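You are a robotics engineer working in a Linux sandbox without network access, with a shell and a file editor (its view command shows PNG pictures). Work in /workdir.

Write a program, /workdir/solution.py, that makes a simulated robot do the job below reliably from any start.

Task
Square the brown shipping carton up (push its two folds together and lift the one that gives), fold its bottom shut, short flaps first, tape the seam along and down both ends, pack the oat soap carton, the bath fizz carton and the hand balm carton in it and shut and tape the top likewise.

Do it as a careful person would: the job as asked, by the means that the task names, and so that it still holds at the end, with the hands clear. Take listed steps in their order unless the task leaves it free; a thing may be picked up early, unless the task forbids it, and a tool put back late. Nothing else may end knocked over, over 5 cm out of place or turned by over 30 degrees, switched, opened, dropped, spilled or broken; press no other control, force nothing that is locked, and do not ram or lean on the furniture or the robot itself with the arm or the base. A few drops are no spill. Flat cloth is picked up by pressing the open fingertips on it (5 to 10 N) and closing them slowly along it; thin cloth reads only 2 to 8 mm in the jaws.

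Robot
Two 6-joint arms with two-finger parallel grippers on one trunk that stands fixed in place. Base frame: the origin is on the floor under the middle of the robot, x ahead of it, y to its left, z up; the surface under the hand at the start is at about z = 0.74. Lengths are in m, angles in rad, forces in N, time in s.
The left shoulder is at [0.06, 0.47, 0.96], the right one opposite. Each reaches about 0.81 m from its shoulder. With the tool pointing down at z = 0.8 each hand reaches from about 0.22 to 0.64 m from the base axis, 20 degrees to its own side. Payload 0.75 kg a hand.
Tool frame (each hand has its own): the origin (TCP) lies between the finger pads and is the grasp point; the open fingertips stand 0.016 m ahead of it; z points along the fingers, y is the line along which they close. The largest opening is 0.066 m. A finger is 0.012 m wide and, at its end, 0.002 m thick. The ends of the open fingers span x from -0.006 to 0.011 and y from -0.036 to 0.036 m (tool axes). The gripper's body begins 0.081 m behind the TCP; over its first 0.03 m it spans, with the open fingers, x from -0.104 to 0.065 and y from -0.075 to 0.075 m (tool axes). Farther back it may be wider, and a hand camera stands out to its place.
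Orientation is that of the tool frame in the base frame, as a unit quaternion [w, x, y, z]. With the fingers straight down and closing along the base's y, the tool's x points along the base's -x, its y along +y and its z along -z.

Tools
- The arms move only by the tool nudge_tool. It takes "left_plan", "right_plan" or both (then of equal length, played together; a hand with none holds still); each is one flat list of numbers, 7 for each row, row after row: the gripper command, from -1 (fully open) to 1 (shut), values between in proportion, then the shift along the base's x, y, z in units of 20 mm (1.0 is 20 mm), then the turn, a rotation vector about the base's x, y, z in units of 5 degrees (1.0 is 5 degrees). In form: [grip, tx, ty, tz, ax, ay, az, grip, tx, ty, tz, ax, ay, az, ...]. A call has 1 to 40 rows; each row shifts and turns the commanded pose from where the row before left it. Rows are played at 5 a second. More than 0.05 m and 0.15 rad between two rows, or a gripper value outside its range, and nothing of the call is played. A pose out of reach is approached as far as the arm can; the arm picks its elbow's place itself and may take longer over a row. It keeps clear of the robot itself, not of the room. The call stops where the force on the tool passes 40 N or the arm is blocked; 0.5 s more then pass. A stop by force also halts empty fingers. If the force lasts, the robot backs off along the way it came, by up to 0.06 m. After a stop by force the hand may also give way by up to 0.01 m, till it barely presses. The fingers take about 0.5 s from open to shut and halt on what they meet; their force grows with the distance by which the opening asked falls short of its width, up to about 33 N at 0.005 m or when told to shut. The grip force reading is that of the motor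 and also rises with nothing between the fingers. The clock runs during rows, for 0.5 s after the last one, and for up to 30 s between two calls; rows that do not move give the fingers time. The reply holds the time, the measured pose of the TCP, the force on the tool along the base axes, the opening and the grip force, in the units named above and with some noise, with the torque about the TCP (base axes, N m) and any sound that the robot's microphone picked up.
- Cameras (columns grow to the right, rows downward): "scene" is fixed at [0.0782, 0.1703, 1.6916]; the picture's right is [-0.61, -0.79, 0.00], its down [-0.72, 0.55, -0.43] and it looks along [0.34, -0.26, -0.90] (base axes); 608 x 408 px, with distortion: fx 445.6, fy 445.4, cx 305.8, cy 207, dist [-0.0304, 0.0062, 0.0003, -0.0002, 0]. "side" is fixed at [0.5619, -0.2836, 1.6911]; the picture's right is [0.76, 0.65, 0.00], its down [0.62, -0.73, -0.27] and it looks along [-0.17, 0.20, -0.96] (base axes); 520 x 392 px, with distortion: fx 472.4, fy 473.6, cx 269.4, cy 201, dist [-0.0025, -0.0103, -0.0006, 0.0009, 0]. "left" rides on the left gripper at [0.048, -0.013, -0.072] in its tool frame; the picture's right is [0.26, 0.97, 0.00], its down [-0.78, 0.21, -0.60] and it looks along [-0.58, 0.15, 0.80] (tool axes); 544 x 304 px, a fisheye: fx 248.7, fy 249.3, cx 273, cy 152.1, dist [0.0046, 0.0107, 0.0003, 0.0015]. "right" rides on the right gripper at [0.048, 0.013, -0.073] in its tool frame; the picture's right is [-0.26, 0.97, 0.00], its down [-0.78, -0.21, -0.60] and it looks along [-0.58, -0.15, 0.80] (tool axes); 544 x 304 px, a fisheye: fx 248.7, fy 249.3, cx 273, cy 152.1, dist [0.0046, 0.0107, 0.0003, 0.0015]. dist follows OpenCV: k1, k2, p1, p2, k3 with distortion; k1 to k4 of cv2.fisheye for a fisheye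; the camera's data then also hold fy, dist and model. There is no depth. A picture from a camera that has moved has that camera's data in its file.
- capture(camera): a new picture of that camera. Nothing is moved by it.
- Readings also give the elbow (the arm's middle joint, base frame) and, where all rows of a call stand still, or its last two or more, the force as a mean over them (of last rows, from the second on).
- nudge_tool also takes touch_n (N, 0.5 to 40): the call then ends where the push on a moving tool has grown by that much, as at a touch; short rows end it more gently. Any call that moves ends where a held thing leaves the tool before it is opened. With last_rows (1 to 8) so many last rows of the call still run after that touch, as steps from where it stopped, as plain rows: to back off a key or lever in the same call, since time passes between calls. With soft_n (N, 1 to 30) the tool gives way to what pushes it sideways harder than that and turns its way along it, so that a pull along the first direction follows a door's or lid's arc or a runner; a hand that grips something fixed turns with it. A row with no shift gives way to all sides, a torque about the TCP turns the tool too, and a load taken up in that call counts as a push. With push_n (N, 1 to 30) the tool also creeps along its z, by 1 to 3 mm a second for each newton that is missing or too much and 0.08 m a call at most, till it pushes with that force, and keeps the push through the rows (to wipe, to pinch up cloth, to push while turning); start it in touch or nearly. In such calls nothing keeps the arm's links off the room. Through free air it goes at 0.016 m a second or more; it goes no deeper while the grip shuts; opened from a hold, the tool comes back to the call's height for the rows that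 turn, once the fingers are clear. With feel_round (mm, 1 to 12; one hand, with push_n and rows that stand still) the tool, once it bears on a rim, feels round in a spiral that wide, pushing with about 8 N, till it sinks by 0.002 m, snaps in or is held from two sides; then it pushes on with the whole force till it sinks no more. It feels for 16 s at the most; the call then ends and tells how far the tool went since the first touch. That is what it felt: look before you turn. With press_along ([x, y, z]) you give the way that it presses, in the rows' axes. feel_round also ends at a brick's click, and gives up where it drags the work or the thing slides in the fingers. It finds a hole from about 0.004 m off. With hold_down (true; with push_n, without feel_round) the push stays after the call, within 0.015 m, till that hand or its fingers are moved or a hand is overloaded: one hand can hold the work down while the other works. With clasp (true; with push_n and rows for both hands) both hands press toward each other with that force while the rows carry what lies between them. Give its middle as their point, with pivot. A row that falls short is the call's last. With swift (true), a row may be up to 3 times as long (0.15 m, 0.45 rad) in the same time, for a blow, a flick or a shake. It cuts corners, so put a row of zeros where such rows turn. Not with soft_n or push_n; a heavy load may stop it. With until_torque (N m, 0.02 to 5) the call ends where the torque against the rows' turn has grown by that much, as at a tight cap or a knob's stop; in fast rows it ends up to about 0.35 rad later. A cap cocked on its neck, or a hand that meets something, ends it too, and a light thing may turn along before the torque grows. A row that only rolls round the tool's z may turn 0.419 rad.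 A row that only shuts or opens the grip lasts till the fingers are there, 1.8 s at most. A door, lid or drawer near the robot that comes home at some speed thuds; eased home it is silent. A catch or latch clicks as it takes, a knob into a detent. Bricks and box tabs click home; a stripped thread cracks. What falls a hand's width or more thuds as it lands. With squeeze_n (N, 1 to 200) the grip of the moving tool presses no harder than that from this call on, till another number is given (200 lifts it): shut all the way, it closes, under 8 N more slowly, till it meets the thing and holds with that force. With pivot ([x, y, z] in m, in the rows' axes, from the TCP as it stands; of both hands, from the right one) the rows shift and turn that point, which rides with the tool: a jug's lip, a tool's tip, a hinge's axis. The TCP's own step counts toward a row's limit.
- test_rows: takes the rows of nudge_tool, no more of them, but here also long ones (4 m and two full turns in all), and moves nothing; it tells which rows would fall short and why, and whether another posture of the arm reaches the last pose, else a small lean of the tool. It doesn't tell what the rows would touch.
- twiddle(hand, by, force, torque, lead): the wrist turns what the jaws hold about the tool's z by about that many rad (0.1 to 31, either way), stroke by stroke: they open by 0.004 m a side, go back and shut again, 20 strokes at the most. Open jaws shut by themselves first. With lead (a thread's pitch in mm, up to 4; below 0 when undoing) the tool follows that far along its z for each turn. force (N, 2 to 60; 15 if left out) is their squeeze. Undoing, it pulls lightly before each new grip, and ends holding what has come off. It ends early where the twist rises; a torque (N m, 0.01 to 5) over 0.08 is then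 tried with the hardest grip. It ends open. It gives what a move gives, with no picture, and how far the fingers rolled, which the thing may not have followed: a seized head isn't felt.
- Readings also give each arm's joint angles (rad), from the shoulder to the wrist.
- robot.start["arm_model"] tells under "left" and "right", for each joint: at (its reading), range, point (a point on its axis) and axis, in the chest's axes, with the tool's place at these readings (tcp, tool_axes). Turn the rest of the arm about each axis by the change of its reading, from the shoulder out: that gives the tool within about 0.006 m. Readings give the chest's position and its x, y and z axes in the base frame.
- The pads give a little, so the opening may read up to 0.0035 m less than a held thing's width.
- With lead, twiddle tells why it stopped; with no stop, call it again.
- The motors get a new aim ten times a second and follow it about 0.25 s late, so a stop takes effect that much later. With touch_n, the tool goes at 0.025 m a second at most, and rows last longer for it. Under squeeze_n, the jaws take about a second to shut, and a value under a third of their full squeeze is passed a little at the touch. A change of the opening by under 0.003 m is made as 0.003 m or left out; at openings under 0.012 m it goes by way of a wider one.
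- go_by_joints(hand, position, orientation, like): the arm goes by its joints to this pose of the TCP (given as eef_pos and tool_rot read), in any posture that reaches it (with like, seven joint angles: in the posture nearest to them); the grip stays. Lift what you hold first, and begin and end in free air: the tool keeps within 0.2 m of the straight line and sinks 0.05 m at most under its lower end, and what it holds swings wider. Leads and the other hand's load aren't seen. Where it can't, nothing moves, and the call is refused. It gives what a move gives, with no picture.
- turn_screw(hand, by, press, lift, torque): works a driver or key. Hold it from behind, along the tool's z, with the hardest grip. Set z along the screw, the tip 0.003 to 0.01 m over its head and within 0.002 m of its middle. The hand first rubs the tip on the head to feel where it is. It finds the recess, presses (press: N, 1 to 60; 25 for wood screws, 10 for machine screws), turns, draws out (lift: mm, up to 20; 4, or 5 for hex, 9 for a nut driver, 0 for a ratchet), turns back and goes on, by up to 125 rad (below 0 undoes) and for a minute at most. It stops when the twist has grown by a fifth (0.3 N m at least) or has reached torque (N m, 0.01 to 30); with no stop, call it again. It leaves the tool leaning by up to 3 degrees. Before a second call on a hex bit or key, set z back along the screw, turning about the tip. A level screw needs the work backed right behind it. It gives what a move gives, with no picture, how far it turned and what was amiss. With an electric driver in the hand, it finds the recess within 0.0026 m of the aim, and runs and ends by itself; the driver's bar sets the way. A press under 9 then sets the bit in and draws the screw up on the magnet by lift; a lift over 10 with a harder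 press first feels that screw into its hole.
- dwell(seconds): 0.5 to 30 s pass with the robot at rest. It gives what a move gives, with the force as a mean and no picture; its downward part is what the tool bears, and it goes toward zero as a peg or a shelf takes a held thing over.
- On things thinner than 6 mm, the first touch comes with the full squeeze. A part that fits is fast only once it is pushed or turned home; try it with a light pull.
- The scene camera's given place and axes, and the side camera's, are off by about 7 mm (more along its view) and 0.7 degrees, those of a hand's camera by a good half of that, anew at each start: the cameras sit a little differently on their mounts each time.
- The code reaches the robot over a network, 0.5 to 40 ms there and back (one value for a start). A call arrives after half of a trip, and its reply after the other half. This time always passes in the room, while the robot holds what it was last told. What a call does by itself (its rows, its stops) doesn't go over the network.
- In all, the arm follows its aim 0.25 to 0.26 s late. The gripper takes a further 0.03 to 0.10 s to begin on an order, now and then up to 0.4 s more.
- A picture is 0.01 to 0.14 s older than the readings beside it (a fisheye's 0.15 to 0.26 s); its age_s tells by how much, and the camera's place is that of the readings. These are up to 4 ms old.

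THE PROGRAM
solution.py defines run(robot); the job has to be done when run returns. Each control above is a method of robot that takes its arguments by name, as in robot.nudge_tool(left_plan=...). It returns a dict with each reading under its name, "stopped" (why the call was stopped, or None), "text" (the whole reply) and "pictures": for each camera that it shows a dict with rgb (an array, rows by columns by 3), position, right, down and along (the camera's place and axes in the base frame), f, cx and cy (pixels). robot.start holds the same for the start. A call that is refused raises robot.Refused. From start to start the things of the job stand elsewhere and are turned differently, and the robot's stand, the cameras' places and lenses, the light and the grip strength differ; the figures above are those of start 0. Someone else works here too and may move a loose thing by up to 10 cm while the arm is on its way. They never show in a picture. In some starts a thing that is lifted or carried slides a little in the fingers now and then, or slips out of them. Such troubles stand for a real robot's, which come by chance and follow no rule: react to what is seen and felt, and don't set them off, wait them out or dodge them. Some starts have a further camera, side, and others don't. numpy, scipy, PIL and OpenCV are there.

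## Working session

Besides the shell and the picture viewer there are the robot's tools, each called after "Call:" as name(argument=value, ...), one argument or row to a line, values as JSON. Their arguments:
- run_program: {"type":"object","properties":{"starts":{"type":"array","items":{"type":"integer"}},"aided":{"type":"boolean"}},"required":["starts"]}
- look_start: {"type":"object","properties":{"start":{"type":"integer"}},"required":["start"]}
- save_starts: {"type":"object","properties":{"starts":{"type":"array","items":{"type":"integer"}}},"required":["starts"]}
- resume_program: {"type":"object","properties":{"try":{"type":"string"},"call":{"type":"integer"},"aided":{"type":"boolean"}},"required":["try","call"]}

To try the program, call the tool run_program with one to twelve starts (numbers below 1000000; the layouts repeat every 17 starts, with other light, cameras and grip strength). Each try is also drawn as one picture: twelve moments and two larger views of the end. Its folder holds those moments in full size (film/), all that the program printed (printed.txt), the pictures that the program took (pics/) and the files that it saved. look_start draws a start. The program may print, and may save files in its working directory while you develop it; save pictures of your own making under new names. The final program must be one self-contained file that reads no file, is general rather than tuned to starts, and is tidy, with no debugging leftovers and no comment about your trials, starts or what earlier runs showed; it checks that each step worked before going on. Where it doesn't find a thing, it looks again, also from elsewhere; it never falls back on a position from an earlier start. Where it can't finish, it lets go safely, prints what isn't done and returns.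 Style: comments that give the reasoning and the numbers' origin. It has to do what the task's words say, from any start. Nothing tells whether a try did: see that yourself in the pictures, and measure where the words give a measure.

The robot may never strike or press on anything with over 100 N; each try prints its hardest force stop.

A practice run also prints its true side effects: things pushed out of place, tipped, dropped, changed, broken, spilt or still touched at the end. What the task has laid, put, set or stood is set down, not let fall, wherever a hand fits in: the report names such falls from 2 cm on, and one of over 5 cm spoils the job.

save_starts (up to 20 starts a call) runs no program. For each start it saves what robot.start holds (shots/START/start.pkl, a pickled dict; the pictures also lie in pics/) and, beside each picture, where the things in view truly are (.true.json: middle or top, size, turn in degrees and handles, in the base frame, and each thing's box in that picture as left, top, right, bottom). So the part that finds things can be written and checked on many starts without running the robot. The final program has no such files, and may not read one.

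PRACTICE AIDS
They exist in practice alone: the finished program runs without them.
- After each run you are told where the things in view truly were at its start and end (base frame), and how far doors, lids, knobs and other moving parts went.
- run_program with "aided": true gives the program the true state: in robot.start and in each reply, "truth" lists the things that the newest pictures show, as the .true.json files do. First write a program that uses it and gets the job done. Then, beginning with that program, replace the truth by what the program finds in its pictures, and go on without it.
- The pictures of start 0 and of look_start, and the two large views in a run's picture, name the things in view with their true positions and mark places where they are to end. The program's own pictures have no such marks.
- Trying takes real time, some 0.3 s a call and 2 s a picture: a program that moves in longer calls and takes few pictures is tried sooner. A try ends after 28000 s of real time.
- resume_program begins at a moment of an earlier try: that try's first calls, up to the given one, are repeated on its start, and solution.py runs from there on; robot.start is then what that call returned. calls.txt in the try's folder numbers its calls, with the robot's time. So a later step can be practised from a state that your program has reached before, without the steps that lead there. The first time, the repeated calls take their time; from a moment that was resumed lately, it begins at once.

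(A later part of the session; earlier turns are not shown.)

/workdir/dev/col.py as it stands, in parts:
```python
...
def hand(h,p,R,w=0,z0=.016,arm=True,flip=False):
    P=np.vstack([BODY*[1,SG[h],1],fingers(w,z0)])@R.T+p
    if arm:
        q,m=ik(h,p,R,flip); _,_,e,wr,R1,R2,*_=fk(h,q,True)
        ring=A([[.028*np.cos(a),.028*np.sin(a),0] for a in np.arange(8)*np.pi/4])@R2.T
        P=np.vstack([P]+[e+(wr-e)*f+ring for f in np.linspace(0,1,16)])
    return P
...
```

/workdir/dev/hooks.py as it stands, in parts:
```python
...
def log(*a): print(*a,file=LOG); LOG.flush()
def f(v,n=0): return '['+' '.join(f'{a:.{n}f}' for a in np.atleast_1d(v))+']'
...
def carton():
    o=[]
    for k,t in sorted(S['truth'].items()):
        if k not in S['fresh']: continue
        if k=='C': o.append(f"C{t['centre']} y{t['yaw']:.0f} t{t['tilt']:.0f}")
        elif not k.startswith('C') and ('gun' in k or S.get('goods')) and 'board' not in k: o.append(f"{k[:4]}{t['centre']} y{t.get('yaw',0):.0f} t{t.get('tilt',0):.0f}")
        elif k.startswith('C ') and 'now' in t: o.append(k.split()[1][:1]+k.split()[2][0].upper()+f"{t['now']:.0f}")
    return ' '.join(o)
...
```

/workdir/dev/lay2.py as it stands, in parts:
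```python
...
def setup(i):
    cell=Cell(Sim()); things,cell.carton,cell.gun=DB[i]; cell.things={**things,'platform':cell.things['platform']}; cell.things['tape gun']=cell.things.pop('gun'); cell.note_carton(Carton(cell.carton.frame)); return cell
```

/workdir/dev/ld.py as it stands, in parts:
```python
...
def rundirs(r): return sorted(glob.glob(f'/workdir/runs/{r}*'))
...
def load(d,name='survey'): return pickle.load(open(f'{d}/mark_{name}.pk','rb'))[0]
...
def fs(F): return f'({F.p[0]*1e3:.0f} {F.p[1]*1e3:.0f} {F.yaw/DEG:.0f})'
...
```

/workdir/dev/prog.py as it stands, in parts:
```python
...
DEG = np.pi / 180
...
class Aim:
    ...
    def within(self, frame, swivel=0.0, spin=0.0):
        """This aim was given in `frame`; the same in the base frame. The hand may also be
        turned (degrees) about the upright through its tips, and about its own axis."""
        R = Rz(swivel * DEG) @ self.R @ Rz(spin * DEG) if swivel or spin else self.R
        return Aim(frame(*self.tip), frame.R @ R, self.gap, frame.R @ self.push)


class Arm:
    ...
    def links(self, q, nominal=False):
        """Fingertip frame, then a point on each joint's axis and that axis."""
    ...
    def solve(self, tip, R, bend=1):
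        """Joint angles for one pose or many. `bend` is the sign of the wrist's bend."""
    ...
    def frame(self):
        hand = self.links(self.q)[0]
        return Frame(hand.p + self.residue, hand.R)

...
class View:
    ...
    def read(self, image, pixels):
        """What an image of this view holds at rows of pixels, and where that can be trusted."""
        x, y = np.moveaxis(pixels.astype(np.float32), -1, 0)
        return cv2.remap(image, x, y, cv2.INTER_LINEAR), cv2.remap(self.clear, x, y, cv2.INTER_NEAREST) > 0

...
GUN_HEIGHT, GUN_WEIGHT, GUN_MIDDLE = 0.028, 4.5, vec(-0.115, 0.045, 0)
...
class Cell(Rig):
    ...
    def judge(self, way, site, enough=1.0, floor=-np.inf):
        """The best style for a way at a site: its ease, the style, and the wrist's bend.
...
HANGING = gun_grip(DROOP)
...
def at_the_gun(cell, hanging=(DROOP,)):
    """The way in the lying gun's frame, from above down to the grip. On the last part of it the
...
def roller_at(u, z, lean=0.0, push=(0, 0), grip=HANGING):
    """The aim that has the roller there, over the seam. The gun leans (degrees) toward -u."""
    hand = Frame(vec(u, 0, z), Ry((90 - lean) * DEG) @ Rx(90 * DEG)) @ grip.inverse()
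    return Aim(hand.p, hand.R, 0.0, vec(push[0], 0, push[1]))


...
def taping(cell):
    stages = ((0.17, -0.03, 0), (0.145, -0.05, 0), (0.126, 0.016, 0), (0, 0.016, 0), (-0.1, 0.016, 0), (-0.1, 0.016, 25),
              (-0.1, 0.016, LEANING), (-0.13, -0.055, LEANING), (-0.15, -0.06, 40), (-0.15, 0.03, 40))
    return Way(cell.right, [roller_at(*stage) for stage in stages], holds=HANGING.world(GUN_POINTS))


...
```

```bash
cd /workdir; cat runs/066_start0/printed.txt; tail -32 runs/066_start0/log.txt | cut -c1-260
```

```text
[60 20 60 -40 86 60] [60 20 60 -40 86 60] [-2 -4 -5] t110.6 
[89 31 52 -49 86 37] [90 30 52 -49 86 38] [0 -4 -5] t111.9 
[93 41 29 -45 101 36] [93 40 30 -45 101 36] [1 -6 -7] t113.1 
[78 27 28 -49 113 26] [79 40 29 -48 112 28] [-0 -3 -5] t114.3 stopped (right hand): the arm was blocked; the com
[80 31 52 -49 86 37] [80 32 51 -49 86 37] [1 7 -3] t115.5 
[80 41 29 -45 101 36] [80 40 29 -45 101 36] [0 -6 -7] t116.7 
[80 27 29 -45 101 36] [80 39 30 -44 101 37] [0 4 -2] t118.0 stopped (right hand): the arm was blocked; the com
[80 31 52 -49 86 37] [80 32 52 -49 86 37] [1 7 -2] t119.1 
[80 52 38 -45 101 36] [80 51 38 -45 101 36] [-1 -7 -4] t120.3 
[80 38 38 -45 101 36] [80 51 39 -44 101 37] [0 2 -4] t121.5 stopped (right hand): the arm was blocked; the com
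[80 31 52 -49 86 37] [80 49 50 -48 89 38] [0 -2 -3] t122.8 stopped (right hand): the force on the tool passed
[80 45 55 -45 101 36] [80 45 55 -45 101 36] [1 6 -4] t123.7 
[80 31 55 -45 101 36] [80 31 55 -45 101 36] [0 2 -4] t124.7 
[80 31 52 -49 86 37] [80 31 52 -49 86 37] [0 0 -6] t125.7 
[80 55 25 -45 101 36] [80 54 26 -45 101 36] [-2 -5 -6] t127.0 
[80 50 25 -45 101 36] [80 54 25 -45 101 36] [2 12 -6] t127.8 
[80 45 25 -45 101 36] [80 54 26 -44 101 37] [2 4 -3] t128.8 stopped (right hand): the arm was blocked; the com
[80 40 25 -45 101 36] [80 53 26 -44 101 38] [-1 -3 -5] t130.1 stopped (right hand): the arm was blocked; the com
#85 ca init:43 t92   
   there tape [-0.0 1.2 -0.1] 0.6
#86 nu fetch_gun:1743 t93 r[0.425 -0.500 0.791] e[1 -1 0][-0 -0 -0] F[0 -1 2] w50 
#87 nu fetch_gun:1745 t95 r[0.424 -0.500 0.751] e[0 -2 0][-0 -0 -0] F[-0 0 1] w50 
#88 nu fetch_gun:1746 t96 r[0.422 -0.497 0.750] e[-2 1 -1][0 1 0] F[-1 1 1] w50 
#89 nu fetch_gun:1746 t97 r[0.423 -0.498 0.750] e[-1 -0 -1][-0 0 0] F[-1 0 -1] w50 
#90 nu fetch_gun:1747 t100 r[0.425 -0.499 0.750] e[1 -0 -1][-0 -0 -1] F[-0 -0 -0] w24 
#91 nu fetch_gun:1753 t105 r[0.435 -0.499 0.894] e[-3 -1 -6][-0 1 0] F[1 -1 -6] w22 
#92 nu fetch_gun:1754 t106 r[0.434 -0.500 0.894] e[-3 -2 -6][-0 1 -0] F[0 1 -6] w22 
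#93 nu init:43 t108 r[0.435 -0.500 0.895] e[-3 -2 -5][-0 1 -0] F[2 -0 -7] w22 
#94 ca init:43 t108   
   grip [50.0 4.6 1.1 -0.9]
MARK gun call 94
#95 go to:9 t109 r[0.495 -0.308 0.989] e[-2 3 3][0 -0 0] F[-3 -0 -4] w22 
#96 go to:9 t111 r[0.424 -0.106 1.114] e[-5 4 3][1 0 0] F[-2 -4 -5] w22 
#97 go to:8 t112 r[0.225 0.063 1.085] e[-8 3 2][1 0 0] F[0 -4 -5] w22 
#98 go to:8 t113 r[0.178 0.073 1.097] e[-2 1 4][0 -0 0] F[1 -6 -7] w22 
#99 go to:8 t114 r[0.301 -0.014 1.100] e[-0 -0 -0][0 0 0] F[-0 -3 -5] w22 stopped (right hand): the arm was blocked; the commanded pose is now the measured one
#100 go to:8 t116 r[0.311 0.032 1.077] e[-2 1 -4][-0 0 -0] F[1 7 -3] w22 
#101 go to:8 t117 r[0.299 0.031 1.097] e[-0 0 4][0 -0 0] F[0 -6 -7] w22 
#102 go to:8 t118 r[0.296 0.030 1.104] e[-0 -0 -0][0 0 0] F[0 4 -2] w22 stopped (right hand): the arm was blocked; the commanded pose is now the measured one
#103 go to:8 t119 r[0.313 0.031 1.077] e[-1 1 -5][-0 0 -0] F[1 7 -2] w22 
#104 go to:8 t120 r[0.301 0.027 0.951] e[2 1 4][1 -0 -0] F[-1 -7 -4] w22 
#105 go to:8 t122 r[0.300 0.028 0.950] e[-0 -0 -0][0 0 0] F[0 2 -4] w22 stopped (right hand): the arm was blocked; the commanded pose is now the measured one
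#106 go to:8 t123 r[0.311 0.037 0.915] e[-0 -0 -0][0 0 0] F[0 -2 -3] w22 stopped (right hand): the force on the tool passed its limit at 40 N (the readings are from after the stop); the commanded pose is now the measured one
#107 go to:8 t124 r[0.292 -0.019 0.931] e[1 0 -3][-0 0 0] F[1 6 -4] w22 
#108 go to:8 t125 r[0.289 -0.029 1.047] e[-2 -2 -4][-1 0 0] F[0 2 -4] w22 
#109 go to:8 t126 r[0.312 0.029 1.078] e[-2 -2 -3][-1 0 -0] F[0 0 -6] w22 
#110 go to:8 t127 r[0.305 0.056 0.984] e[0 1 5][1 -0 0] F[-2 -5 -6] w22 
#111 go to:8 t128 r[0.304 0.056 0.991] e[-3 -7 -31][-4 1 0] F[2 12 -6] w22 
#112 go to:8 t129 r[0.303 0.057 0.987] e[-0 -0 -0][0 0 0] F[2 4 -3] w22 stopped (right hand): the arm was blocked; the commanded pose is now the measured one
#113 go to:8 t130 r[0.303 0.056 0.986] e[-0 -0 -0][0 0 0] F[-1 -3 -5] w22 stopped (right hand): the arm was blocked; the commanded pose is now the measured one
```

```bash
cd /workdir; cat > dev/tq.py <<'E'
exec(open('/workdir/dev/ld.py').read())
def torque(arm,q,load=None):
    hand,(sh,_,el,_,wr,_),axes=arm.links(q)
    upper=Rz(arm.side*q[0])@Ry(q[1])
    pts=[(sh+upper@vec(.0207,0,.226),.793),(el+(wr-el)*.106/.3,.322),(el+(wr-el)*.251/.3,.415),(hand(0,0,-.169),.115),(hand(-.034,0,-.12),.42),(hand(0,0,-.07),.17)]
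    t=sum(m*9.81*(np.cross(p-sh,-Z)@axes[1]) for p,m in pts)
    if load: t+=load[1]*(np.cross(hand(*load[0])-sh,-Z)@axes[1])
    return t
if __name__=='__main__':
    c=load(rundirs('066')[0],'gun'); r=c.right
    print(r.load)
    for q,o in (((93,40,30,-45,101,36),'x'),((79,40,29,-48,112,28),'x'),((80,39,30,-44,101,37),'x'),((80,51,39,-44,101,37),'x'),((80,49,50,-48,89,38),'?'),((80,54,25,-45,101,36),'x'),((80,53,26,-44,101,38),'x'),
        ((80,45,55,-45,101,36),'ok'),((80,38,55,-45,101,36),'ok'),((80,31,55,-45,101,36),'ok'),((80,31,52,-49,86,37),'ok'),((80,36,41,-47,93,37),'ok?'),((60,20,60,-40,86,60),'ok')):
        print(q,o,round(torque(r,vec(*q)*DEG,r.load),2),round(torque(r,vec(*q)*DEG),2))
    print('now',f(r.q/DEG),torque(r,r.q,r.load))
    for d in rundirs('065')+rundirs('063')+rundirs('061'):
        L=open(d+'/log.txt').read().split('\n')
        for i,l in enumerate(L):
            if l.startswith('DID fetch_gun'):
                c=load(d,L[i+1].split()[1]); r=c.right; way=taping(c); site=c.carton.mouth
                e,st,b=c.judge(way,site); aims=[a.within(site,*st) for a in way.aims+[roller_at(-.155,-.055,50),roller_at(-.155,.06,30)]]
                print(d[-11:],fs(site),f(np.array([torque(r,r.solve(a.tip,a.R,b),r.load) for a in aims]),1),'gun',round(torque(r,r.q,r.load),1), f([torque(r,r.solve(a.tip,a.R,c.judge(at_the_gun(c),c.home)[2]),r.load) for a in [a.within(c.home) for a in at_the_gun(c).aims]],1))
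E
python3 dev/tq.py
```

```text
(array([ 0.0544, -0.0131,  0.0398]), 4.5)
(93, 40, 30, -45, 101, 36) x 10.19 7.98
(79, 40, 29, -48, 112, 28) x 9.81 7.84
(80, 39, 30, -44, 101, 37) x 10.1 7.9
(80, 51, 39, -44, 101, 37) x 10.83 8.7
(80, 49, 50, -48, 89, 38) ? 10.82 8.64
(80, 54, 25, -45, 101, 36) x 11.17 8.88
(80, 53, 26, -44, 101, 38) x 11.12 8.83
(80, 45, 55, -45, 101, 36) ok 10.12 8.24
(80, 38, 55, -45, 101, 36) ok 9.77 7.87
(80, 31, 55, -45, 101, 36) ok 9.27 7.38
(80, 31, 52, -49, 86, 37) ok 9.78 7.56
(80, 36, 41, -47, 93, 37) ok? 10.08 7.85
(60, 20, 60, -40, 86, 60) ok 8.69 6.57
now [-9 -1 124 11 39 152] 5.828238911138351
/065_start0 (345 -137 -34) [8.0 7.7 7.4 6.2 6.0 6.6 8.0 8.6 8.0 7.9 8.7 7.4] gun 5.8 [5.8 6.1 6.5 6.8 7.1 7.2]
/065_start0 (354 -115 -50) [7.0 6.9 6.6 6.5 7.2 8.6 10.6 11.2 10.6 10.5 11.4 9.9] gun 6.0 [5.9 6.3 6.6 7.0 7.2 7.3]
/065_start0 (350 -112 -49) [7.0 6.9 6.6 6.5 7.1 8.6 10.6 11.2 10.6 10.5 11.4 9.8] gun 6.1 [6.1 6.4 6.7 7.1 7.3 7.4]
/065_start0 (350 -112 -50) [7.0 6.9 6.6 6.5 7.2 8.6 10.6 11.2 10.6 10.6 11.4 9.9] gun 6.2 [6.2 6.5 6.8 7.2 7.4 7.5]
065_start13 (362 -155 -36) [8.0 7.7 7.4 6.2 5.9 6.5 7.9 8.5 7.9 7.8 8.6 7.3] gun 5.4 [5.4 5.7 6.1 6.5 6.7 6.8]
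065_start13 (389 -159 -36) [8.7 8.4 8.0 6.7 6.3 6.7 8.1 8.7 8.1 7.9 8.8 7.3] gun 5.5 [5.5 5.8 6.2 6.5 6.8 6.9]
065_start15 (331 -159 -36) [7.3 7.0 6.7 5.6 5.4 6.2 7.8 8.4 7.8 7.7 8.5 7.1] gun 6.2 [6.2 6.5 6.9 7.2 7.5 7.6]
065_start15 (341 -155 -36) [7.5 7.2 6.9 5.8 5.7 6.4 7.9 8.6 8.0 7.9 8.7 7.3] gun 6.4 [6.3 6.6 7.0 7.3 7.5 7.6]
065_start15 (337 -152 -36) [7.5 7.1 6.9 5.8 5.7 6.4 8.0 8.6 8.0 7.9 8.8 7.4] gun 6.3 [6.3 6.6 7.0 7.3 7.5 7.6]
065_start15 (354 -112 -52) [6.9 6.8 6.6 6.6 7.3 8.8 10.9 11.5 10.9 10.9 11.7 10.2] gun 6.5 [6.4 6.7 7.1 7.4 7.6 7.7]
/065_start2 (347 -173 -33) [7.8 7.4 7.1 5.7 5.2 5.6 7.0 7.7 7.1 6.9 7.8 6.4] gun 4.4 [4.2 4.6 4.9 5.2 5.5 5.7]
/065_start2 (384 -174 -31) [8.9 8.5 8.1 6.5 5.8 5.8 7.0 7.7 7.1 6.8 7.7 6.3] gun 4.4 [4.3 4.7 5.0 5.3 5.6 5.8]
/065_start5 (349 -165 -35) [7.7 7.4 7.1 5.8 5.5 6.0 7.5 8.1 7.5 7.4 8.2 6.9] gun 10.3 [10.3 10.4 10.7 10.9 11.1 11.1]
/065_start5 (336 -161 -38) [7.1 6.8 6.6 5.5 5.5 6.3 8.0 8.6 8.0 7.9 8.8 7.3] gun 10.4 [10.4 10.5 10.8 11.0 11.2 11.2]
/065_start5 (346 -156 -36) [7.6 7.3 7.0 5.8 5.6 6.3 7.8 8.4 7.8 7.7 8.6 7.2] gun 10.5 [10.4 10.6 10.9 11.1 11.3 11.3]Traceback (most recent call last):
  File "/workdir/dev/tq.py", line 22, in <module>
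    print(d[-11:],fs(site),f(np.array([torque(r,r.solve(a.tip,a.R,b),r.load) for a in aims]),1),'gun',round(torque(r,r.q,r.load),1), f([torque(r,r.solve(a.tip,a.R,c.judge(at_the_gun(c),c.home)[2]),r.load) for a in [a.within(c.home) for a in at_the_gun(c).aims]],1))
                                                                                                                                                                                                                                ^^^^^^
AttributeError: 'Cell' object has no attribute 'home'
```

```bash
cd /workdir; grep -n "DID fetch_gun" -A1 runs/065_start5/log.txt | head; W=200 ./st 065_start5 245 262; echo; grep -n " go " runs/065_start5/log.txt | awk -F'#' '{n=$2+0} n>=258&&n<=266' | cut -c1-200; echo; grep -n "DID\|PRINT" runs/065_start0/log.txt | cut -c1-200
```

```text
285:DID fetch_gun
286-MARK 258 call 258
--
391:DID fetch_gun
392-MARK 343 call 343
--
534:DID fetch_gun
535-MARK 463 call 463
   there tape [0.3 0.6 0.8] 0.3
#248 nu fetch_gun:1743 t335 r[0.593 -0.631 0.794] e[2 0 3][-0 -0 0] F[1 -0 0] w50 
#249 nu fetch_gun:1744 t336 r[0.592 -0.629 0.791] e[0 2 0][0 -0 0] F[0 0 2] w50 
#250 nu fetch_gun:1744 t338 r[0.589 -0.633 0.788] e[-3 -1 -3][0 0 -0] F[-3 0 0] w50 
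#251 nu fetch_gun:1745 t340 r[0.591 -0.633 0.750] e[-0 -2 -1][-0 0 -0] F[2 -1 0] w50 
#252 nu fetch_gun:1746 t341 r[0.590 -0.633 0.748] e[-1 -2 -3][-0 0 -0] F[2 -1 0] w50 
#253 nu fetch_gun:1746 t342 r[0.588 -0.630 0.749] e[-3 1 -2][0 1 0] F[-0 -0 -0] w50 
#254 nu fetch_gun:1747 t344 r[0.589 -0.630 0.749] e[-3 1 -2][0 1 0] F[1 0 -1] w22 
#255 nu fetch_gun:1753 t350 r[0.600 -0.627 0.886] e[-5 2 -14][0 2 0] F[1 -0 -6] w22 
#256 nu fetch_gun:1754 t351 r[0.600 -0.627 0.887] e[-5 1 -13][0 2 0] F[0 0 -5] w22 
   grip [46.9 0.9 1.2 4.9]
DID fetch_gun
REFUSED run_tape:1808 the robot refused a move: it found no way there; nothing moved
PRINT Trouble while closing its bottom: the robot refused a move: it found no way there; nothing moved
#260 ca peek:47 t353   C[0.306, -0.223, 0.866] y-34 t90 bB90 bT2 bW91 fB91 fT-0 lB98 lT0 lW89 rB94 rW89 bath[0.475, 0.106, 0.768] y107 t0 hand[0.4, 0.078, 0.765] y107 t0 oat [0.558, 0.116, 0.764] y107
STEP closing its bottom recover wall 333s
#261 nu back_off:2098 t356 l[0.318 -0.135 0.953] e[-4 7 -27][3 2 0] F[-1 0 -1] w66 | r[0.610 -0.648 1.083] e[4 -1 54][-1 -4 0] F[-6 2 -7] w22 

287:#259 go run_tape:1808 t353 r[0.605 -0.620 1.026] e[0 -1 -5][0 0 0] F[0 0 -5] w22 
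294:#262 go return_gun:1763 t358 r[0.604 -0.627 0.889] e[1 2 -6][0 0 0] F[6 -2 -5] w22 

224:DID tuck
261:DID fold
290:DID fetch_gun
334:DID run_tape
685:PRINT Trouble while packing the hand balm carton: something holds the right hand back
814:DID tuck
852:DID fold
876:DID fetch_gun
925:DID run_tape
929:PRINT Trouble while closing its top: stopped (right hand): the arm was blocked; the commanded pose is now the measured one
1008:DID fold
1037:DID fetch_gun
1088:DID run_tape
1092:PRINT Trouble while closing its top: the robot refused a move: it found no way there; nothing moved
1166:DID fold
1188:DID fetch_gun
1240:DID run_tape
1246:PRINT Trouble while closing its top: the robot refused a move: it found no way there; nothing moved
```

```bash
cd /workdir; cat > dev/tq2.py <<'E'
exec(open('/workdir/dev/tq.py').read().split("if __name__")[0])
d=rundirs('065_start5')[0]; c=load(d,'258'); r=c.right
e,st,b=c.judge(at_the_gun(c),c.home)
for a in at_the_gun(c).aims[::-1]:
    a=a.within(c.home,*st); q=r.solve(a.tip,a.R,b); print(f(q/DEG),round(torque(r,q,r.load),2))
print('got',f(r.q/DEG),f(r.wanted/DEG))
for z in (.95,1.026):
    q=r.solve(vec(.605,-.62,z),r.frame.R,b); print(z,f(q/DEG),round(torque(r,q,r.load),2))
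E
python3 dev/tq2.py; W=210 ./st 065_start0 800 830; sed -n 1,6p runs/065_start0/calls.txt; grep -c . runs/065_start0/calls.txt
```

```text
[-17 53 63 2 62 148] 11.1
[-17 51 61 1 66 149] 11.09
[-18 47 64 3 64 147] 10.92
[-19 42 70 8 58 144] 10.68
[-21 37 77 15 49 137] 10.4
[-21 33 73 14 58 140] 10.26
got [-21 34 73 13 59 140] [-20 32 72 14 58 141]
0.95 [-20 31 65 12 69 144] 10.24
1.026 [-20 32 49 11 83 147] 10.26
#800 nu lead:1819 t1136 r[0.375 -0.116 1.037] e[-7 -1 -2][0 2 -1] F[0 1 3] w22 
#801 nu lead:1819 t1137 r[0.377 -0.117 1.036] e[-6 -2 -2][1 2 -1] F[0 0 3] w22 
#802 nu bear:471 t1138 r[0.378 -0.118 1.036] e[-4 -1 -2][1 2 -1] F[1 1 6] w22 
#803 nu lead:1817 t1142 r[0.334 -0.068 1.036] e[-3 -6 -2][0 2 -0] F[-0 -3 3] w22  heard: rip, rip
#804 nu lead:1817 t1149 r[0.242 0.040 1.005] e[1 -10 -1][0 1 0] F[-0 -3 4] w22 
#805 nu lead:1817 t1151 r[0.231 0.053 0.990] e[1 -10 -2][0 1 0] F[-0 -4 2] w22 
#806 nu lead:1817 t1155 l[0.389 -0.087 0.852] e[-1 -2 6][-1 -0 0] F[1 -2 19] w66 
#807 nu bear:471 t1156 l[0.388 -0.084 0.852] e[-2 1 6][0 -1 -0] F[-1 -1 11] w66 
#808 nu lead:1817 t1158 r[0.218 0.070 0.990] e[1 -10 -3][0 1 -0] F[2 -5 2] w22  heard: rip
#809 nu lead:1819 t1159 r[0.212 0.077 0.989] e[-5 -3 -3][0 1 0] F[0 -6 2] w22 
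#810 nu lead:1817 t1161 r[0.198 0.090 0.990] e[-7 -1 -1][1 1 0] F[0 -7 -5] w22 
#811 nu lead:1819 t1162 r[0.200 0.088 0.984] e[-4 -5 -5][0 1 0] F[-1 6 -4] w22 
#812 nu lead:1817 t1164 l[0.388 -0.084 0.852] e[-2 1 6][0 -1 -1] F[-1 2 27] w66 
#813 nu lead:1817 t1166 r[0.204 0.087 0.967] e[-3 -3 -5][1 1 -0] F[-1 3 -3] w22 
#814 nu lead:1819 t1167 r[0.204 0.086 0.968] e[-3 -4 -4][1 1 -0] F[-0 -2 -6] w22 
#815 nu lead:1819 t1168 r[0.203 0.086 0.973] e[-4 -5 2][1 1 -0] F[-1 -1 -5] w22 
#816 nu lead:1817 t1170 r[0.211 0.077 0.970] e[-4 -6 -0][0 1 -0] F[-4 10 -5] w23  heard: rip
#817 nu bear:471 t1171 r[0.214 0.077 0.977] e[-2 -5 5][1 1 -1] F[-2 -3 -4] w23 
#818 nu lead:1817 t1173 r[0.214 0.077 0.946] e[-2 -5 6][1 1 -1] F[-3 3 -3] w23  heard: rip
#819 nu lead:1819 t1174 r[0.214 0.077 0.939] e[-2 -5 -2][1 1 -1] F[-2 2 -2] w23  heard: snap, rip
#820 nu lead:1817 t1176 r[0.219 0.071 0.936] e[-3 -7 -8][-1 1 -1] F[-3 8 -5] w23 
#821 nu lead:1817 t1177 r[0.223 0.066 0.942] e[-4 -7 -8][-1 1 -1] F[-2 6 -6] w23  heard: snap
#822 nu lead:1817 t1182 r[0.229 0.062 1.074] e[-0 -3 -3][-0 0 -0] F[-1 2 -6] w23 
#823 nu lead:1817 t1185 l[0.388 -0.085 0.894] e[-2 -0 -3][1 0 -0] F[1 0 -2] w66 
DID run_tape
PRINT Trouble while closing its top: stopped (right hand): the arm was blocked;
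#826 ca peek:47 t1188   C[0.408, -0.066, 0.792] y-50 t90 bB90 bT90 bW91 fB90 fT90 lB90 lT91 lW89 rT91 rW89 bath[0.38, -0.126, 0.766] y40 t6 hand[0.353, -0.106, 0.799] y41 t17 oat [0.351, -0.081, 0.762] y40 t6 r
STEP closing its top recover wall 1133s
#827 nu back_off:2098 t1190 l[0.383 -0.082 0.960] e[-5 3 -20][1 1 -0] F[3 -4 -1] w66 | r[0.306 -0.034 1.156] e[6 -14 9][3 -1 -1] F[0 0 -5] w23 
1 1.5 s go_by_joints
2 2.8 s go_by_joints
3 4.0 s go_by_joints
4 4.8 s go_by_joints
5 6.2 s go_by_joints
6 7.5 s go_by_joints
1095
```

```bash
cd /workdir; cat dev/lay2.py; cat > dev/tq3.py <<'E'
exec(open('/workdir/dev/tq.py').read().split("if __name__")[0])
from lay2 import *
load_=(HANGING(*GUN_MIDDLE),GUN_WEIGHT)
for i in range(17):
    c=setup(i); r=c.right; w=at_the_gun(c); e,st,b=c.judge(w,c.gun)
    qs=[r.solve(a.tip,a.R,b) for a in [a.within(c.gun,*st) for a in w.aims]]
    print(i,fs(c.gun),f'{e:.1f}',st,b,f(qs[0]/DEG),f([torque(r,q,load_) for q in qs[:2]],1),'empty',f(torque(r,qs[-1]),1))
E
python3 dev/tq3.py
```

```text
import pickle
from prog import *
from sim import Sim
DB=pickle.load(open('/workdir/dev/layouts.pk','rb'))
def setup(i):
    cell=Cell(Sim()); things,cell.carton,cell.gun=DB[i]; cell.things={**things,'platform':cell.things['platform']}; cell.things['tape gun']=cell.things.pop('gun'); cell.note_carton(Carton(cell.carton.frame)); return cell
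0 (609 -527 1) 1.3 (12, 0) 1 [-8 -2 124 12 39 151] [5.8 6.1] empty [5.3]
1 (648 -648 6) 2.5 (0, 0) 1 [-27 11 107 16 45 136] [7.5 7.7] empty [6.4]
2 (482 -649 7) 1.1 (0, 0) 1 [-46 -12 135 23 46 112] [4.2 4.5] empty [4.2]
3 (729 -621 10) 2.4 (0, 0) 1 [-22 23 89 14 51 141] [9.1 9.3] empty [7.6]
4 (568 -642 6) 3.0 (0, 0) 1 [-33 -1 123 19 43 128] [5.7 6.1] empty [5.2]
5 (779 -617 14) 1.7 (0, 0) 1 [-21 33 72 14 58 140] [10.3 10.4] empty [8.4]
6 (653 -697 3) 2.5 (0, 0) 1 [-31 15 102 16 47 137] [8.0 8.2] empty [6.8]
7 (598 -633 10) 3.1 (0, 0) 1 [-32 4 117 20 45 126] [6.4 6.7] empty [5.7]
8 (619 -480 25) 3.1 (0, 0) 1 [-15 3 118 19 44 128] [6.3 6.6] empty [5.6]
9 (559 -616 1) 1.9 (0, 0) 1 [-26 -6 129 15 39 142] [5.1 5.5] empty [4.8]
10 (646 -576 19) 3.1 (0, 0) 1 [-25 10 108 20 48 124] [7.3 7.5] empty [6.3]
11 (579 -593 6) 2.1 (0, 0) 1 [-24 -4 126 16 40 139] [5.5 5.8] empty [5.1]
12 (707 -640 6) 2.1 (0, 0) 1 [-23 19 95 13 48 144] [8.7 8.9] empty [7.3]
13 (581 -596 -7) 1.3 (12, 0) 1 [-16 -4 127 12 38 151] [5.5 5.8] empty [5.1]
14 (620 -589 25) 3.1 (0, 0) 1 [-32 11 108 22 52 111] [7.2 7.4] empty [6.2]
15 (587 -694 -14) 1.1 (6, 0) 1 [-26 2 120 11 39 154] [6.3 6.6] empty [5.6]
16 (616 -637 -1) 1.5 (0, 0) 1 [-23 4 117 12 40 149] [6.5 6.8] empty [5.8]
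```

```bash
cd /workdir; cat runs/06*/log.txt runs/05*/log.txt | grep -o "stopped.*" | sed 's/[0-9]\+/N/g' | cut -c1-260 | sort | uniq -c | sort -rn | head -20; cat runs/06*/log.txt | grep -o "[a-z]* hand out of reach.*" | cut -c1-200 | sort | uniq -c | head; grep -h -B1 -A2 "held thing" runs/065_start13/log.txt | cut -c1-250 | head -20
```

```text
     23 stopped in row N (left hand): the held thing left the tool; the commanded pose is now the measured one
     18 stopped in row N (right hand): the held thing left the tool; the commanded pose is now the measured one
     10 stopped in row N (right hand): the force on the tool passed its limit at N N (the readings are from after the stop); the commanded pose is now the measured one
      9 stopped (right hand): the arm was blocked; the commanded pose is now the measured one
      3 stopped in row N (right hand): the arm was blocked; the commanded pose is now the measured one
      3 stopped (right hand): the force on the tool passed its limit at N N (the readings are from after the stop); the commanded pose is now the measured one
      2 stopped in row N (left hand): the arm was blocked; the commanded pose is now the measured one
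      2 stopped in row N (left hand): the arm was blocked (hand on something outside); the commanded pose is now the measured one
      1 stopped in row N (right hand): the arm was blocked; the commanded pose is now the measured one heard: snap
      1 right hand out of reach, approached as far as the arm can: row 14 (row 14: joint 6 at its end (1 is at the shoulder); short by 0.008 m and 0.0 rad)
#213 nu tuck:1645 t289 l[0.287 -0.103 0.872] e[5 -1 4][-1 -0 0] F[2 -7 2] w47 | r[0.443 -0.208 0.868] e[-3 4 0][0 0 0] F[-0 0 4] w47 
#214 nu tuck:1645 t291 l[0.284 -0.103 0.871] e[-0 -0 -0][0 0 0] F[-1 2 1] w36 | r[0.445 -0.210 0.866] e[-0 -0 -0][0 0 0] F[-2 -1 0] w36 stopped in row 4 (left hand): the held thing left the tool; the commanded pose is now the measured one
#215 nu tuck:1645 t292 l[0.280 -0.105 0.873] e[-0 -0 -0][0 0 0] F[0 1 -1] w27 | r[0.451 -0.211 0.870] e[-0 -0 -0][0 0 0] F[-2 -1 -0] w28 stopped in row 4 (left hand): the held thing left the tool; the commanded pose is now the measured one
#216 nu tuck:1645 t293 l[0.280 -0.105 0.873] e[1 -3 9][-1 -0 0] F[0 -3 -2] w27 | r[0.451 -0.211 0.871] e[3 2 7][0 -1 -0] F[2 1 -0] w28 
#217 nu tuck:1645 t295 l[0.278 -0.105 0.871] e[-0 -0 -0][0 0 0] F[0 2 0] w22 | r[0.454 -0.214 0.872] e[-0 -0 -0][0 0 0] F[-2 -2 1] w22 stopped in row 3 (left hand): the held thing left the tool; the commanded pose is now the measured one
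#218 nu tuck:1645 t296 l[0.278 -0.104 0.871] e[-1 -4 8][-1 -0 -0] F[2 -5 0] w22 | r[0.454 -0.214 0.872] e[5 0 9][0 -1 -0] F[3 1 -0] w22 
#219 nu tuck:1646 t297 l[0.286 -0.106 0.888] e[3 -3 15][-1 -1 0] F[0 4 -0] w54 | r[0.446 -0.208 0.881] e[2 3 7][1 -1 0] F[4 3 -1] w54 
--
#701 nu tuck:1645 t1013 l[0.306 -0.100 0.798] e[0 -1 3][-0 -0 -0] F[2 -6 0] w48 | r[0.460 -0.216 0.801] e[-3 3 6][0 -1 1] F[-5 -2 2] w47 
#702 nu tuck:1645 t1015 l[0.306 -0.099 0.796] e[-0 -0 -0][0 0 0] F[-0 2 0] w36 | r[0.462 -0.215 0.800] e[-0 -0 -0][0 0 0] F[-1 0 1] w35 stopped in row 4 (right hand): the held thing left the tool; the commanded pose is now the measured one
#703 nu tuck:1645 t1017 l[0.305 -0.102 0.799] e[-0 -0 -0][0 0 0] F[0 1 -3] w27 | r[0.469 -0.220 0.801] e[-0 -0 -0][0 0 0] F[-2 0 -2] w28 stopped in row 5 (left hand): the held thing left the tool; the commanded pose is now the measured one
#704 nu tuck:1645 t1017 l[0.306 -0.101 0.799] e[2 -3 8][-1 -0 0] F[1 -4 -2] w27 | r[0.470 -0.218 0.803] e[6 2 11][1 -1 0] F[-4 -2 -2] w28 
#705 nu tuck:1645 t1019 l[0.303 -0.101 0.798] e[-0 -0 -0][0 0 0] F[-1 1 -1] w22 | r[0.471 -0.221 0.802] e[-0 -0 -0][0 0 0] F[-3 -2 0] w23 stopped in row 4 (left hand): the held thing left the tool; the commanded pose is now the measured one
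#706 nu tuck:1646 t1020 l[0.310 -0.105 0.809] e[2 -4 9][-1 -1 0] F[-0 1 -1] w54 | r[0.464 -0.214 0.807] e[3 4 6][1 -1 0] F[4 2 0] w54 
#707 nu tuck:1647 t1025 l[0.248 -0.060 0.947] e[2 -6 9][-1 -0 -0] F[2 -4 0] w66 | r[0.529 -0.263 0.951] e[8 0 13][1 -2 -0] F[-5 -1 -2] w66 
```

```bash
cd /workdir; W=250 ./st 065_start11 60 125; for s in 0 13 2 5 15; do echo S$s; W=250 ./st 065_start$s 60 110 | grep -i "follow\|carry\|STEP\|find" | head -22; done
```

```text
   find flat n18 (0.22, 1.1519173063162575) found 0.84 at [442 -160] -120.0 off [10 42] -30.0 truth [0 -2] 0.0 h-1.3 skew 0.0 flaps [0 0 0 0] 3.0s
#68 ca peek:47 t65   C[0.444, -0.161, 0.742] y-120 t0 bB0 bT0 bW178 fB0 fT0 lB0 rB-0 rW2 bath[0.386, 0.095, 0.768] y-73 t0 hand[0.46, 0.124, 0.765] y-73 t0 oat [0.303, 0.085, 0.764] y-73 t0 red [0.433, -0.561, 0.769] y6 t0
STEP squaring the carton up square wall 64s
   confirm flat found 0.79 off [0.0 -0.7] 0.6 truth [0 -3] 0.7
#72 nu carry:1367 t83 r[0.404 -0.223 0.767] e[-1 1 0][0 -0 0] F[1 -0 1] w66 
#73 nu carry:1368 t84 r[0.406 -0.223 0.768] e[0 1 1][-0 0 0] F[-4 -1 1] w66 
#74 nu carry:1369 t86 r[0.409 -0.222 0.754] e[4 2 2][0 -0 0] F[1 1 19] w66 
#75 nu carry:1372 t89 r[0.351 -0.235 0.755] e[7 -3 3][0 -1 0] F[6 1 9] w66 
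#76 nu carry:1377 t90 r[0.351 -0.235 0.755] e[7 -3 3][0 -1 0] F[6 1 8] w66 
#77 nu carry:1378 t93 r[0.345 -0.232 0.871] e[1 0 -1][-0 0 0] F[-0 -0 -2] w66 
   find flat n2 (0.06,) found 0.79 at [385 -172] -119.8 off [0 5] 0.2 truth [0 -2] 0.2 h0.1 skew 0.0 flaps [0 0 0 0] 0.2s
   confirm flat found 0.85 off [1.0 -0.2] 0.2 truth [1 -3] 0.5
#93 nu carry:1367 t118 l[0.446 -0.060 0.743] e[-0 0 1][0 -0 0] F[-4 3 2] w0 | r[0.283 -0.432 0.742] e[-2 1 0][-0 -0 1] F[-14 -5 28] w0 
#94 nu carry:1368 t120 r[0.283 -0.432 0.742] e[-2 1 0][0 0 -0] F[-12 -3 20] w0 
#95 nu carry:1368 t121 l[0.446 -0.060 0.742] e[-0 -0 -0][0 -0 -0] F[-3 3 2] w0 | r[0.283 -0.432 0.742] e[-2 1 0][0 0 -0] F[-12 -2 20] w0 
#96 nu carry:1369 t122 l[0.442 -0.066 0.741] e[-0 -0 -0][0 0 0] F[3 -2 2] w0 | r[0.285 -0.431 0.744] e[-0 -0 -0][0 0 0] F[0 -1 1] w0 stopped in row 3 (right hand): the force on the tool passed its limit at 59 N (the readings are from after the stop);
PRINT Trouble while squaring the carton up: stopped in row 3 (right hand): the force on the tool passed its limit at 59 N (the readings are from after the stop);
#97 ca peek:47 t122   C[0.387, -0.173, 0.742] y-120 t0 bT0 bW178 fB0 fT0 lB0 lT0 lW2 rB-0 rT-0 rW2 bath[0.386, 0.095, 0.768] y-73 t0 hand[0.46, 0.124, 0.765] y-73 t0 oat [0.303, 0.085, 0.764] y-73 t0
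STEP squaring the carton up recover wall 119s
#98 nu back_off:2098 t127 l[0.463 -0.047 0.961] e[11 2 20][-1 -1 1] F[-4 5 -1] w0 | r[0.276 -0.451 0.945] e[1 -3 1][-0 -0 0] F[0 0 -2] w0 
   find flat n4 (0.12,) found 0.85 at [385 -172] -119.8 off [-1 0] -0.2 truth [1 -2] 0.2 h1.9 skew 0.0 flaps [0 0 0 0] 0.3s
   find flat n4 (0.12,) found 0.85 at [385 -172] -119.8 off [-1 0] -0.2 truth [1 -2] 0.2 h1.9 skew 0.0 flaps [0 0 0 0] 0.3s
   find bottom up n4 (0.12,) found 0.23 at [382 -83] -120.4 off [-77 -46] -0.9 truth [-75 -126] -0.4 h8.9 skew -2.3 flaps [0 0 0 0] 0.3s
   find lying n4 (0.12,) found 0.32 at [391 -176] -119.8 off [-0 8] -0.3 truth [1 5] 0.2 h3.8 skew 2.3 flaps [0 0 0 0] 0.2s
   find lying n4 (0.12,) found 0.34 at [430 -106] -120.1 off [-80 7] -0.5 truth [-79 4] -0.1 h1.7 skew 24.4 flaps [0 0 0 0] 0.3s
   find lying n4 (0.12,) found 0.27 at [369 -198] -119.5 off [29 -0] 0.1 truth [31 -3] 0.5 h0.4 skew 34.2 flaps [0 0 0 0] 0.3s
   find lying n4 (0.12,) found 0.38 at [384 -172] -120.8 off [-1 -1] -1.3 truth [0 -3] -0.8 h3.3 skew 56.1 flaps [0 0 0 0] 0.3s
   find lying n4 (0.12,) found 0.31 at [385 -168] -121.3 off [-5 -1] -1.7 truth [-4 -4] -1.3 h0.8 skew 62.8 flaps [0 0 0 0] 0.3s
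#113 ca peek:47 t141   C[0.387, -0.173, 0.742] y-120 t0 bB0 bT0 bW178 fB0 fT0 lB0 lT0 lW2 bath[0.386, 0.095, 0.768] y-73 t0 cart[0.707, -0.169, 0.873] y-92 t0 hand[0.46, 0.124, 0.765] y-73 t0 oat [0.303, 0.085, 0.764] y-73 t0 red [0.433, -0.561, 0.76
STEP squaring the carton up square wall 135s
   confirm flat found 0.86 off [0.5 -0.3] 0.1 truth [1 -3] 0.4
#122 nu carry:1367 t166 l[0.446 -0.060 0.744] e[0 -0 2][-0 -0 -0] F[-4 4 2] w0 | r[0.284 -0.432 0.742] e[-0 0 0][0 0 1] F[-13 -5 24] w0 
#123 nu carry:1368 t167 l[0.446 -0.061 0.744] e[-0 -1 2][-0 -0 -0] F[-1 2 1] w0 
#124 nu carry:1368 t168 l[0.445 -0.060 0.741] e[-1 -0 -1][-0 0 0] F[-1 1 2] w0 
#125 nu carry:1369 t169 l[0.446 -0.063 0.742] e[-0 -0 -0][0 0 0] F[4 -3 3] w0 | r[0.286 -0.431 0.744] e[-0 -0 -0][0 0 0] F[-0 0 0] w0 stopped in row 3 (right hand): the force on the tool passed its limit at 59 N (the readings are from after the stop)
PRINT Trouble while squaring the carton up: stopped in row 3 (right hand): the force on the tool passed its limit at 59 N (the readings are from after the stop);
S0
   find flat n18 (0.22, 1.1519173063162575) found 0.82 at [377 -54] -85.3 off [-96 -23] 4.7 truth [-1 3] 0.7 h2.7 skew 0.0 flaps [0 0 0 0] 1.6s
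STEP squaring the carton up square wall 65s
#73 nu carry:1367 t78 r[0.382 -0.127 0.769] e[-1 1 2][0 -0 0] F[1 0 1] w66 
#74 nu carry:1368 t79 r[0.382 -0.129 0.765] e[-1 -1 -2][-0 0 0] F[-2 -2 1] w66 
#75 nu carry:1368 t80 r[0.385 -0.126 0.769] e[2 2 2][-0 -0 0] F[-3 -2 1] w66 
#76 nu carry:1369 t82 r[0.387 -0.126 0.753] e[3 2 1][0 0 -0] F[1 2 17] w66 
#77 nu carry:1372 t85 r[0.372 -0.160 0.753] e[2 5 1][0 -0 0] F[4 7 6] w66 
#78 nu carry:1377 t86 r[0.372 -0.160 0.753] e[2 5 1][0 -0 0] F[3 5 6] w66 
#79 nu carry:1378 t89 r[0.372 -0.166 0.869] e[2 -1 -3][-0 1 -0] F[0 -0 -2] w66 
   find flat n2 (0.06,) found 0.81 at [365 -89] -85.6 off [-4 0] -0.2 truth [-2 4] 0.4 h0.6 skew 0.0 flaps [0 0 0 0] 0.4s
S13
   find flat n18 (0.22, 1.1519173063162575) found 0.72 at [469 -113] -105.1 off [-37 69] -15.1 truth [7 1] -1.1 h1.5 skew 0.0 flaps [0 0 0 0] 3.0s
STEP squaring the carton up square wall 66s
#74 nu carry:1367 t81 r[0.450 -0.182 0.769] e[-0 2 2][0 -0 0] F[-0 0 1] w66 
#75 nu carry:1368 t82 r[0.448 -0.185 0.765] e[-2 -1 -2][-0 0 0] F[-3 -1 0] w66 
#76 nu carry:1368 t83 r[0.449 -0.183 0.766] e[-0 -0 -1][0 0 -0] F[-2 -2 -0] w66 
#77 nu carry:1369 t85 r[0.451 -0.184 0.751] e[1 -1 -1][0 0 -0] F[1 2 11] w66 
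#78 nu carry:1372 t88 r[0.400 -0.223 0.751] e[2 1 -1][0 -0 -0] F[5 3 5] w66 
#79 nu carry:1377 t90 r[0.399 -0.223 0.751] e[2 1 -1][1 -0 -0] F[5 4 4] w66 
#80 nu carry:1378 t93 r[0.401 -0.224 0.870] e[3 -1 -2][0 0 -0] F[0 0 -2] w66 
   find flat n2 (0.06,) found 0.79 at [419 -151] -105.4 off [-3 2] -0.3 truth [6 -1] -0.4 h1.6 skew 0.0 flaps [0 0 0 0] 0.2s
S2
   find flat n18 (0.22, 1.1519173063162575) found 0.85 at [315 -236] -69.0 off [86 -85] 21.0 truth [1 7] 0.0 h2.4 skew 0.0 flaps [0 0 0 0] 2.7s
STEP squaring the carton up square wall 66s
#79 nu carry:1367 t88 l[0.265 -0.117 0.745] e[-3 -1 3][-0 0 -0] F[-1 3 2] w0 | r[0.455 -0.479 0.745] e[2 -1 3][0 -0 0] F[1 -1 1] w0 
#80 nu carry:1368 t89 l[0.270 -0.117 0.742] e[2 0 0][0 -0 0] F[-0 2 1] w0 | r[0.454 -0.477 0.743] e[0 0 1][0 -0 0] F[0 -1 8] w0 
#81 nu carry:1368 t90 l[0.271 -0.117 0.742] e[3 -0 0][-0 -0 0] F[-0 -0 2] w0 
#82 nu carry:1369 t92 l[0.277 -0.132 0.746] e[3 -2 4][-1 -0 0] F[-4 9 2] w0 | r[0.448 -0.466 0.743] e[1 -2 1][-0 -0 -1] F[7 -9 4] w0 
#83 nu carry:1372 t95 l[0.327 -0.112 0.745] e[-6 -3 3][-1 -0 -1] F[-6 12 4] w0 | r[0.438 -0.471 0.743] e[1 -1 1][-0 0 -0] F[4 -7 5] w0 
#84 nu carry:1377 t96 l[0.327 -0.112 0.745] e[-5 -3 3][-1 -0 -1] F[-6 10 4] w0 | r[0.438 -0.471 0.743] e[1 -1 1][-0 0 -0] F[4 -8 4] w0 
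#85 nu carry:1378 t98 l[0.323 -0.068 0.813] e[2 3 -9][0 0 0] F[2 -3 -1] w0 | r[0.447 -0.507 0.815] e[-1 2 -7][0 1 -0] F[0 0 -2] w0 
   find flat n2 (0.06,) found 0.84 at [347 -223] -79.4 off [0 -6] 0.5 truth [-1 6] 0.6 h2.0 skew 0.0 flaps [0 0 0 0] 0.2s
#102 nu carry:1367 t117 l[0.322 -0.099 0.744] e[0 -2 2][-0 -0 -0] F[-1 2 1] w0 | r[0.439 -0.487 0.743] e[-0 -1 1][-0 -0 0] F[0 -1 5] w0 
#103 nu carry:1368 t119 l[0.322 -0.098 0.742] e[0 -0 0][0 0 0] F[0 -0 1] w0 | r[0.439 -0.487 0.743] e[-0 -1 1][0 -0 -0] F[-4 -1 5] w0 
#104 nu carry:1369 t120 l[0.324 -0.112 0.744] e[-2 -1 2][0 -0 -0] F[-3 9 0] w0 | r[0.437 -0.475 0.743] e[2 -4 1][-0 0 -1] F[4 -11 1] w0 
#105 nu carry:1372 t122 l[0.334 -0.114 0.743] e[-4 -1 1][-0 -0 -1] F[-5 11 1] w0 | r[0.464 -0.471 0.743] e[2 -3 1][0 -0 -1] F[-2 -7 3] w0 
#106 nu carry:1377 t123 l[0.334 -0.114 0.743] e[-4 -1 1][-0 -0 -1] F[-6 10 3] w0 | r[0.464 -0.471 0.743] e[2 -3 1][0 -0 -1] F[-2 -8 3] w0 
#107 nu carry:1378 t126 l[0.326 -0.071 0.814] e[1 5 -8][1 0 0] F[1 -3 -2] w0 | r[0.475 -0.506 0.818] e[0 -0 -4][0 0 -0] F[1 0 -2] w0 
S5
   find flat n18 (0.22, 1.1519173063162575) found 0.84 at [497 -200] -85.9 off [50 97] 4.1 truth [6 -2] -0.9 h1.0 skew 0.0 flaps [0 0 0 0] 1.2s
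STEP squaring the carton up square wall 66s
#73 nu carry:1367 t77 r[0.503 -0.271 0.770] e[0 2 3][-0 -0 0] F[1 0 1] w66 
#74 nu carry:1368 t78 r[0.503 -0.272 0.767] e[0 1 -0][0 -0 0] F[0 0 2] w66 
#75 nu carry:1369 t80 r[0.502 -0.273 0.753] e[-0 -1 1][0 -0 -0] F[-2 -0 20] w66 
#76 nu carry:1372 t85 r[0.407 -0.297 0.754] e[8 -2 2][1 -1 1] F[7 2 9] w66 
#77 nu carry:1377 t86 r[0.407 -0.297 0.754] e[8 -2 2][0 -1 1] F[6 2 10] w66 
#78 nu carry:1378 t89 r[0.397 -0.297 0.868] e[-2 -2 -4][-0 1 0] F[0 -1 -2] w66 
   find flat n2 (0.06,) found 0.86 at [401 -222] -85.7 off [1 7] 0.2 truth [4 -3] -0.7 h1.9 skew 0.0 flaps [0 0 0 0] 0.2s
S15
   find flat n18 (0.22, 1.1519173063162575) found 0.79 at [339 -116] -116.6 off [-34 -61] -26.6 truth [4 -3] 0.4 h1.0 skew 0.0 flaps [0 0 0 0] 3.1s
STEP squaring the carton up square wall 65s
#71 nu carry:1367 t95 r[0.305 -0.181 0.768] e[-1 1 1][0 0 0] F[1 0 2] w66 
#72 nu carry:1369 t97 r[0.304 -0.182 0.751] e[-2 -0 -1][-0 -0 0] F[1 1 14] w66 
#73 nu carry:1372 t101 r[0.312 -0.244 0.752] e[-2 2 -0][0 0 0] F[1 4 4] w66 
#74 nu carry:1377 t102 r[0.311 -0.244 0.752] e[-2 2 -0][0 0 0] F[1 4 3] w66 
#75 nu carry:1378 t105 r[0.315 -0.247 0.871] e[1 -1 -1][0 -0 0] F[1 -0 -2] w66 
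   find flat n2 (0.06,) found 0.76 at [344 -176] -115.4 off [-3 -4] 1.2 truth [3 -3] -0.4 h0.6 skew 0.0 flaps [0 0 0 0] 0.2s
#91 nu carry:1367 t123 l[0.396 -0.061 0.743] e[-1 -1 1][0 -0 -0] F[-2 3 1] w0 | r[0.261 -0.443 0.741] e[-3 1 -1][0 1 0] F[-1 -0 2] w0 
#92 nu carry:1368 t124 l[0.396 -0.063 0.743] e[-1 -2 1][-0 0 -0] F[-3 4 1] w0 | r[0.264 -0.444 0.742] e[0 -0 -0][-0 -0 0] F[-0 1 -2] w0 
#93 nu carry:1368 t125 l[0.398 -0.060 0.741] e[1 0 -1][-0 0 0] F[1 -4 3] w0 
#94 nu carry:1369 t127 l[0.392 -0.074 0.744] e[0 1 2][-0 0 0] F[-1 10 0] w0 | r[0.270 -0.430 0.742] e[1 0 0][0 -0 -0] F[-2 -6 -2] w0 
#95 nu carry:1372 t131 l[0.367 -0.059 0.744] e[8 1 2][-1 -0 1] F[4 2 1] w0 | r[0.368 -0.435 0.743] e[2 1 1][0 -1 -0] F[-1 -5 0] w0 
#96 nu carry:1377 t132 l[0.366 -0.058 0.744] e[8 2 2][-1 -0 1] F[4 1 0] w0 | r[0.369 -0.435 0.743] e[3 1 1][0 -1 -0] F[-1 -5 0] w0 
#97 nu carry:1378 t135 l[0.359 -0.016 0.814] e[1 4 -8][0 1 0] F[1 -3 -2] w0 | r[0.369 -0.477 0.822] e[3 -2 -0][0 -1 -0] F[1 -0 -0] w0 
   find flat n2 (0.06,) found 0.79 at [350 -172] -94.8 off [-1 1] 0.2 truth [2 -4] 0.2 h1.2 skew 0.0 flaps [0 0 0 0] 0.2s
```

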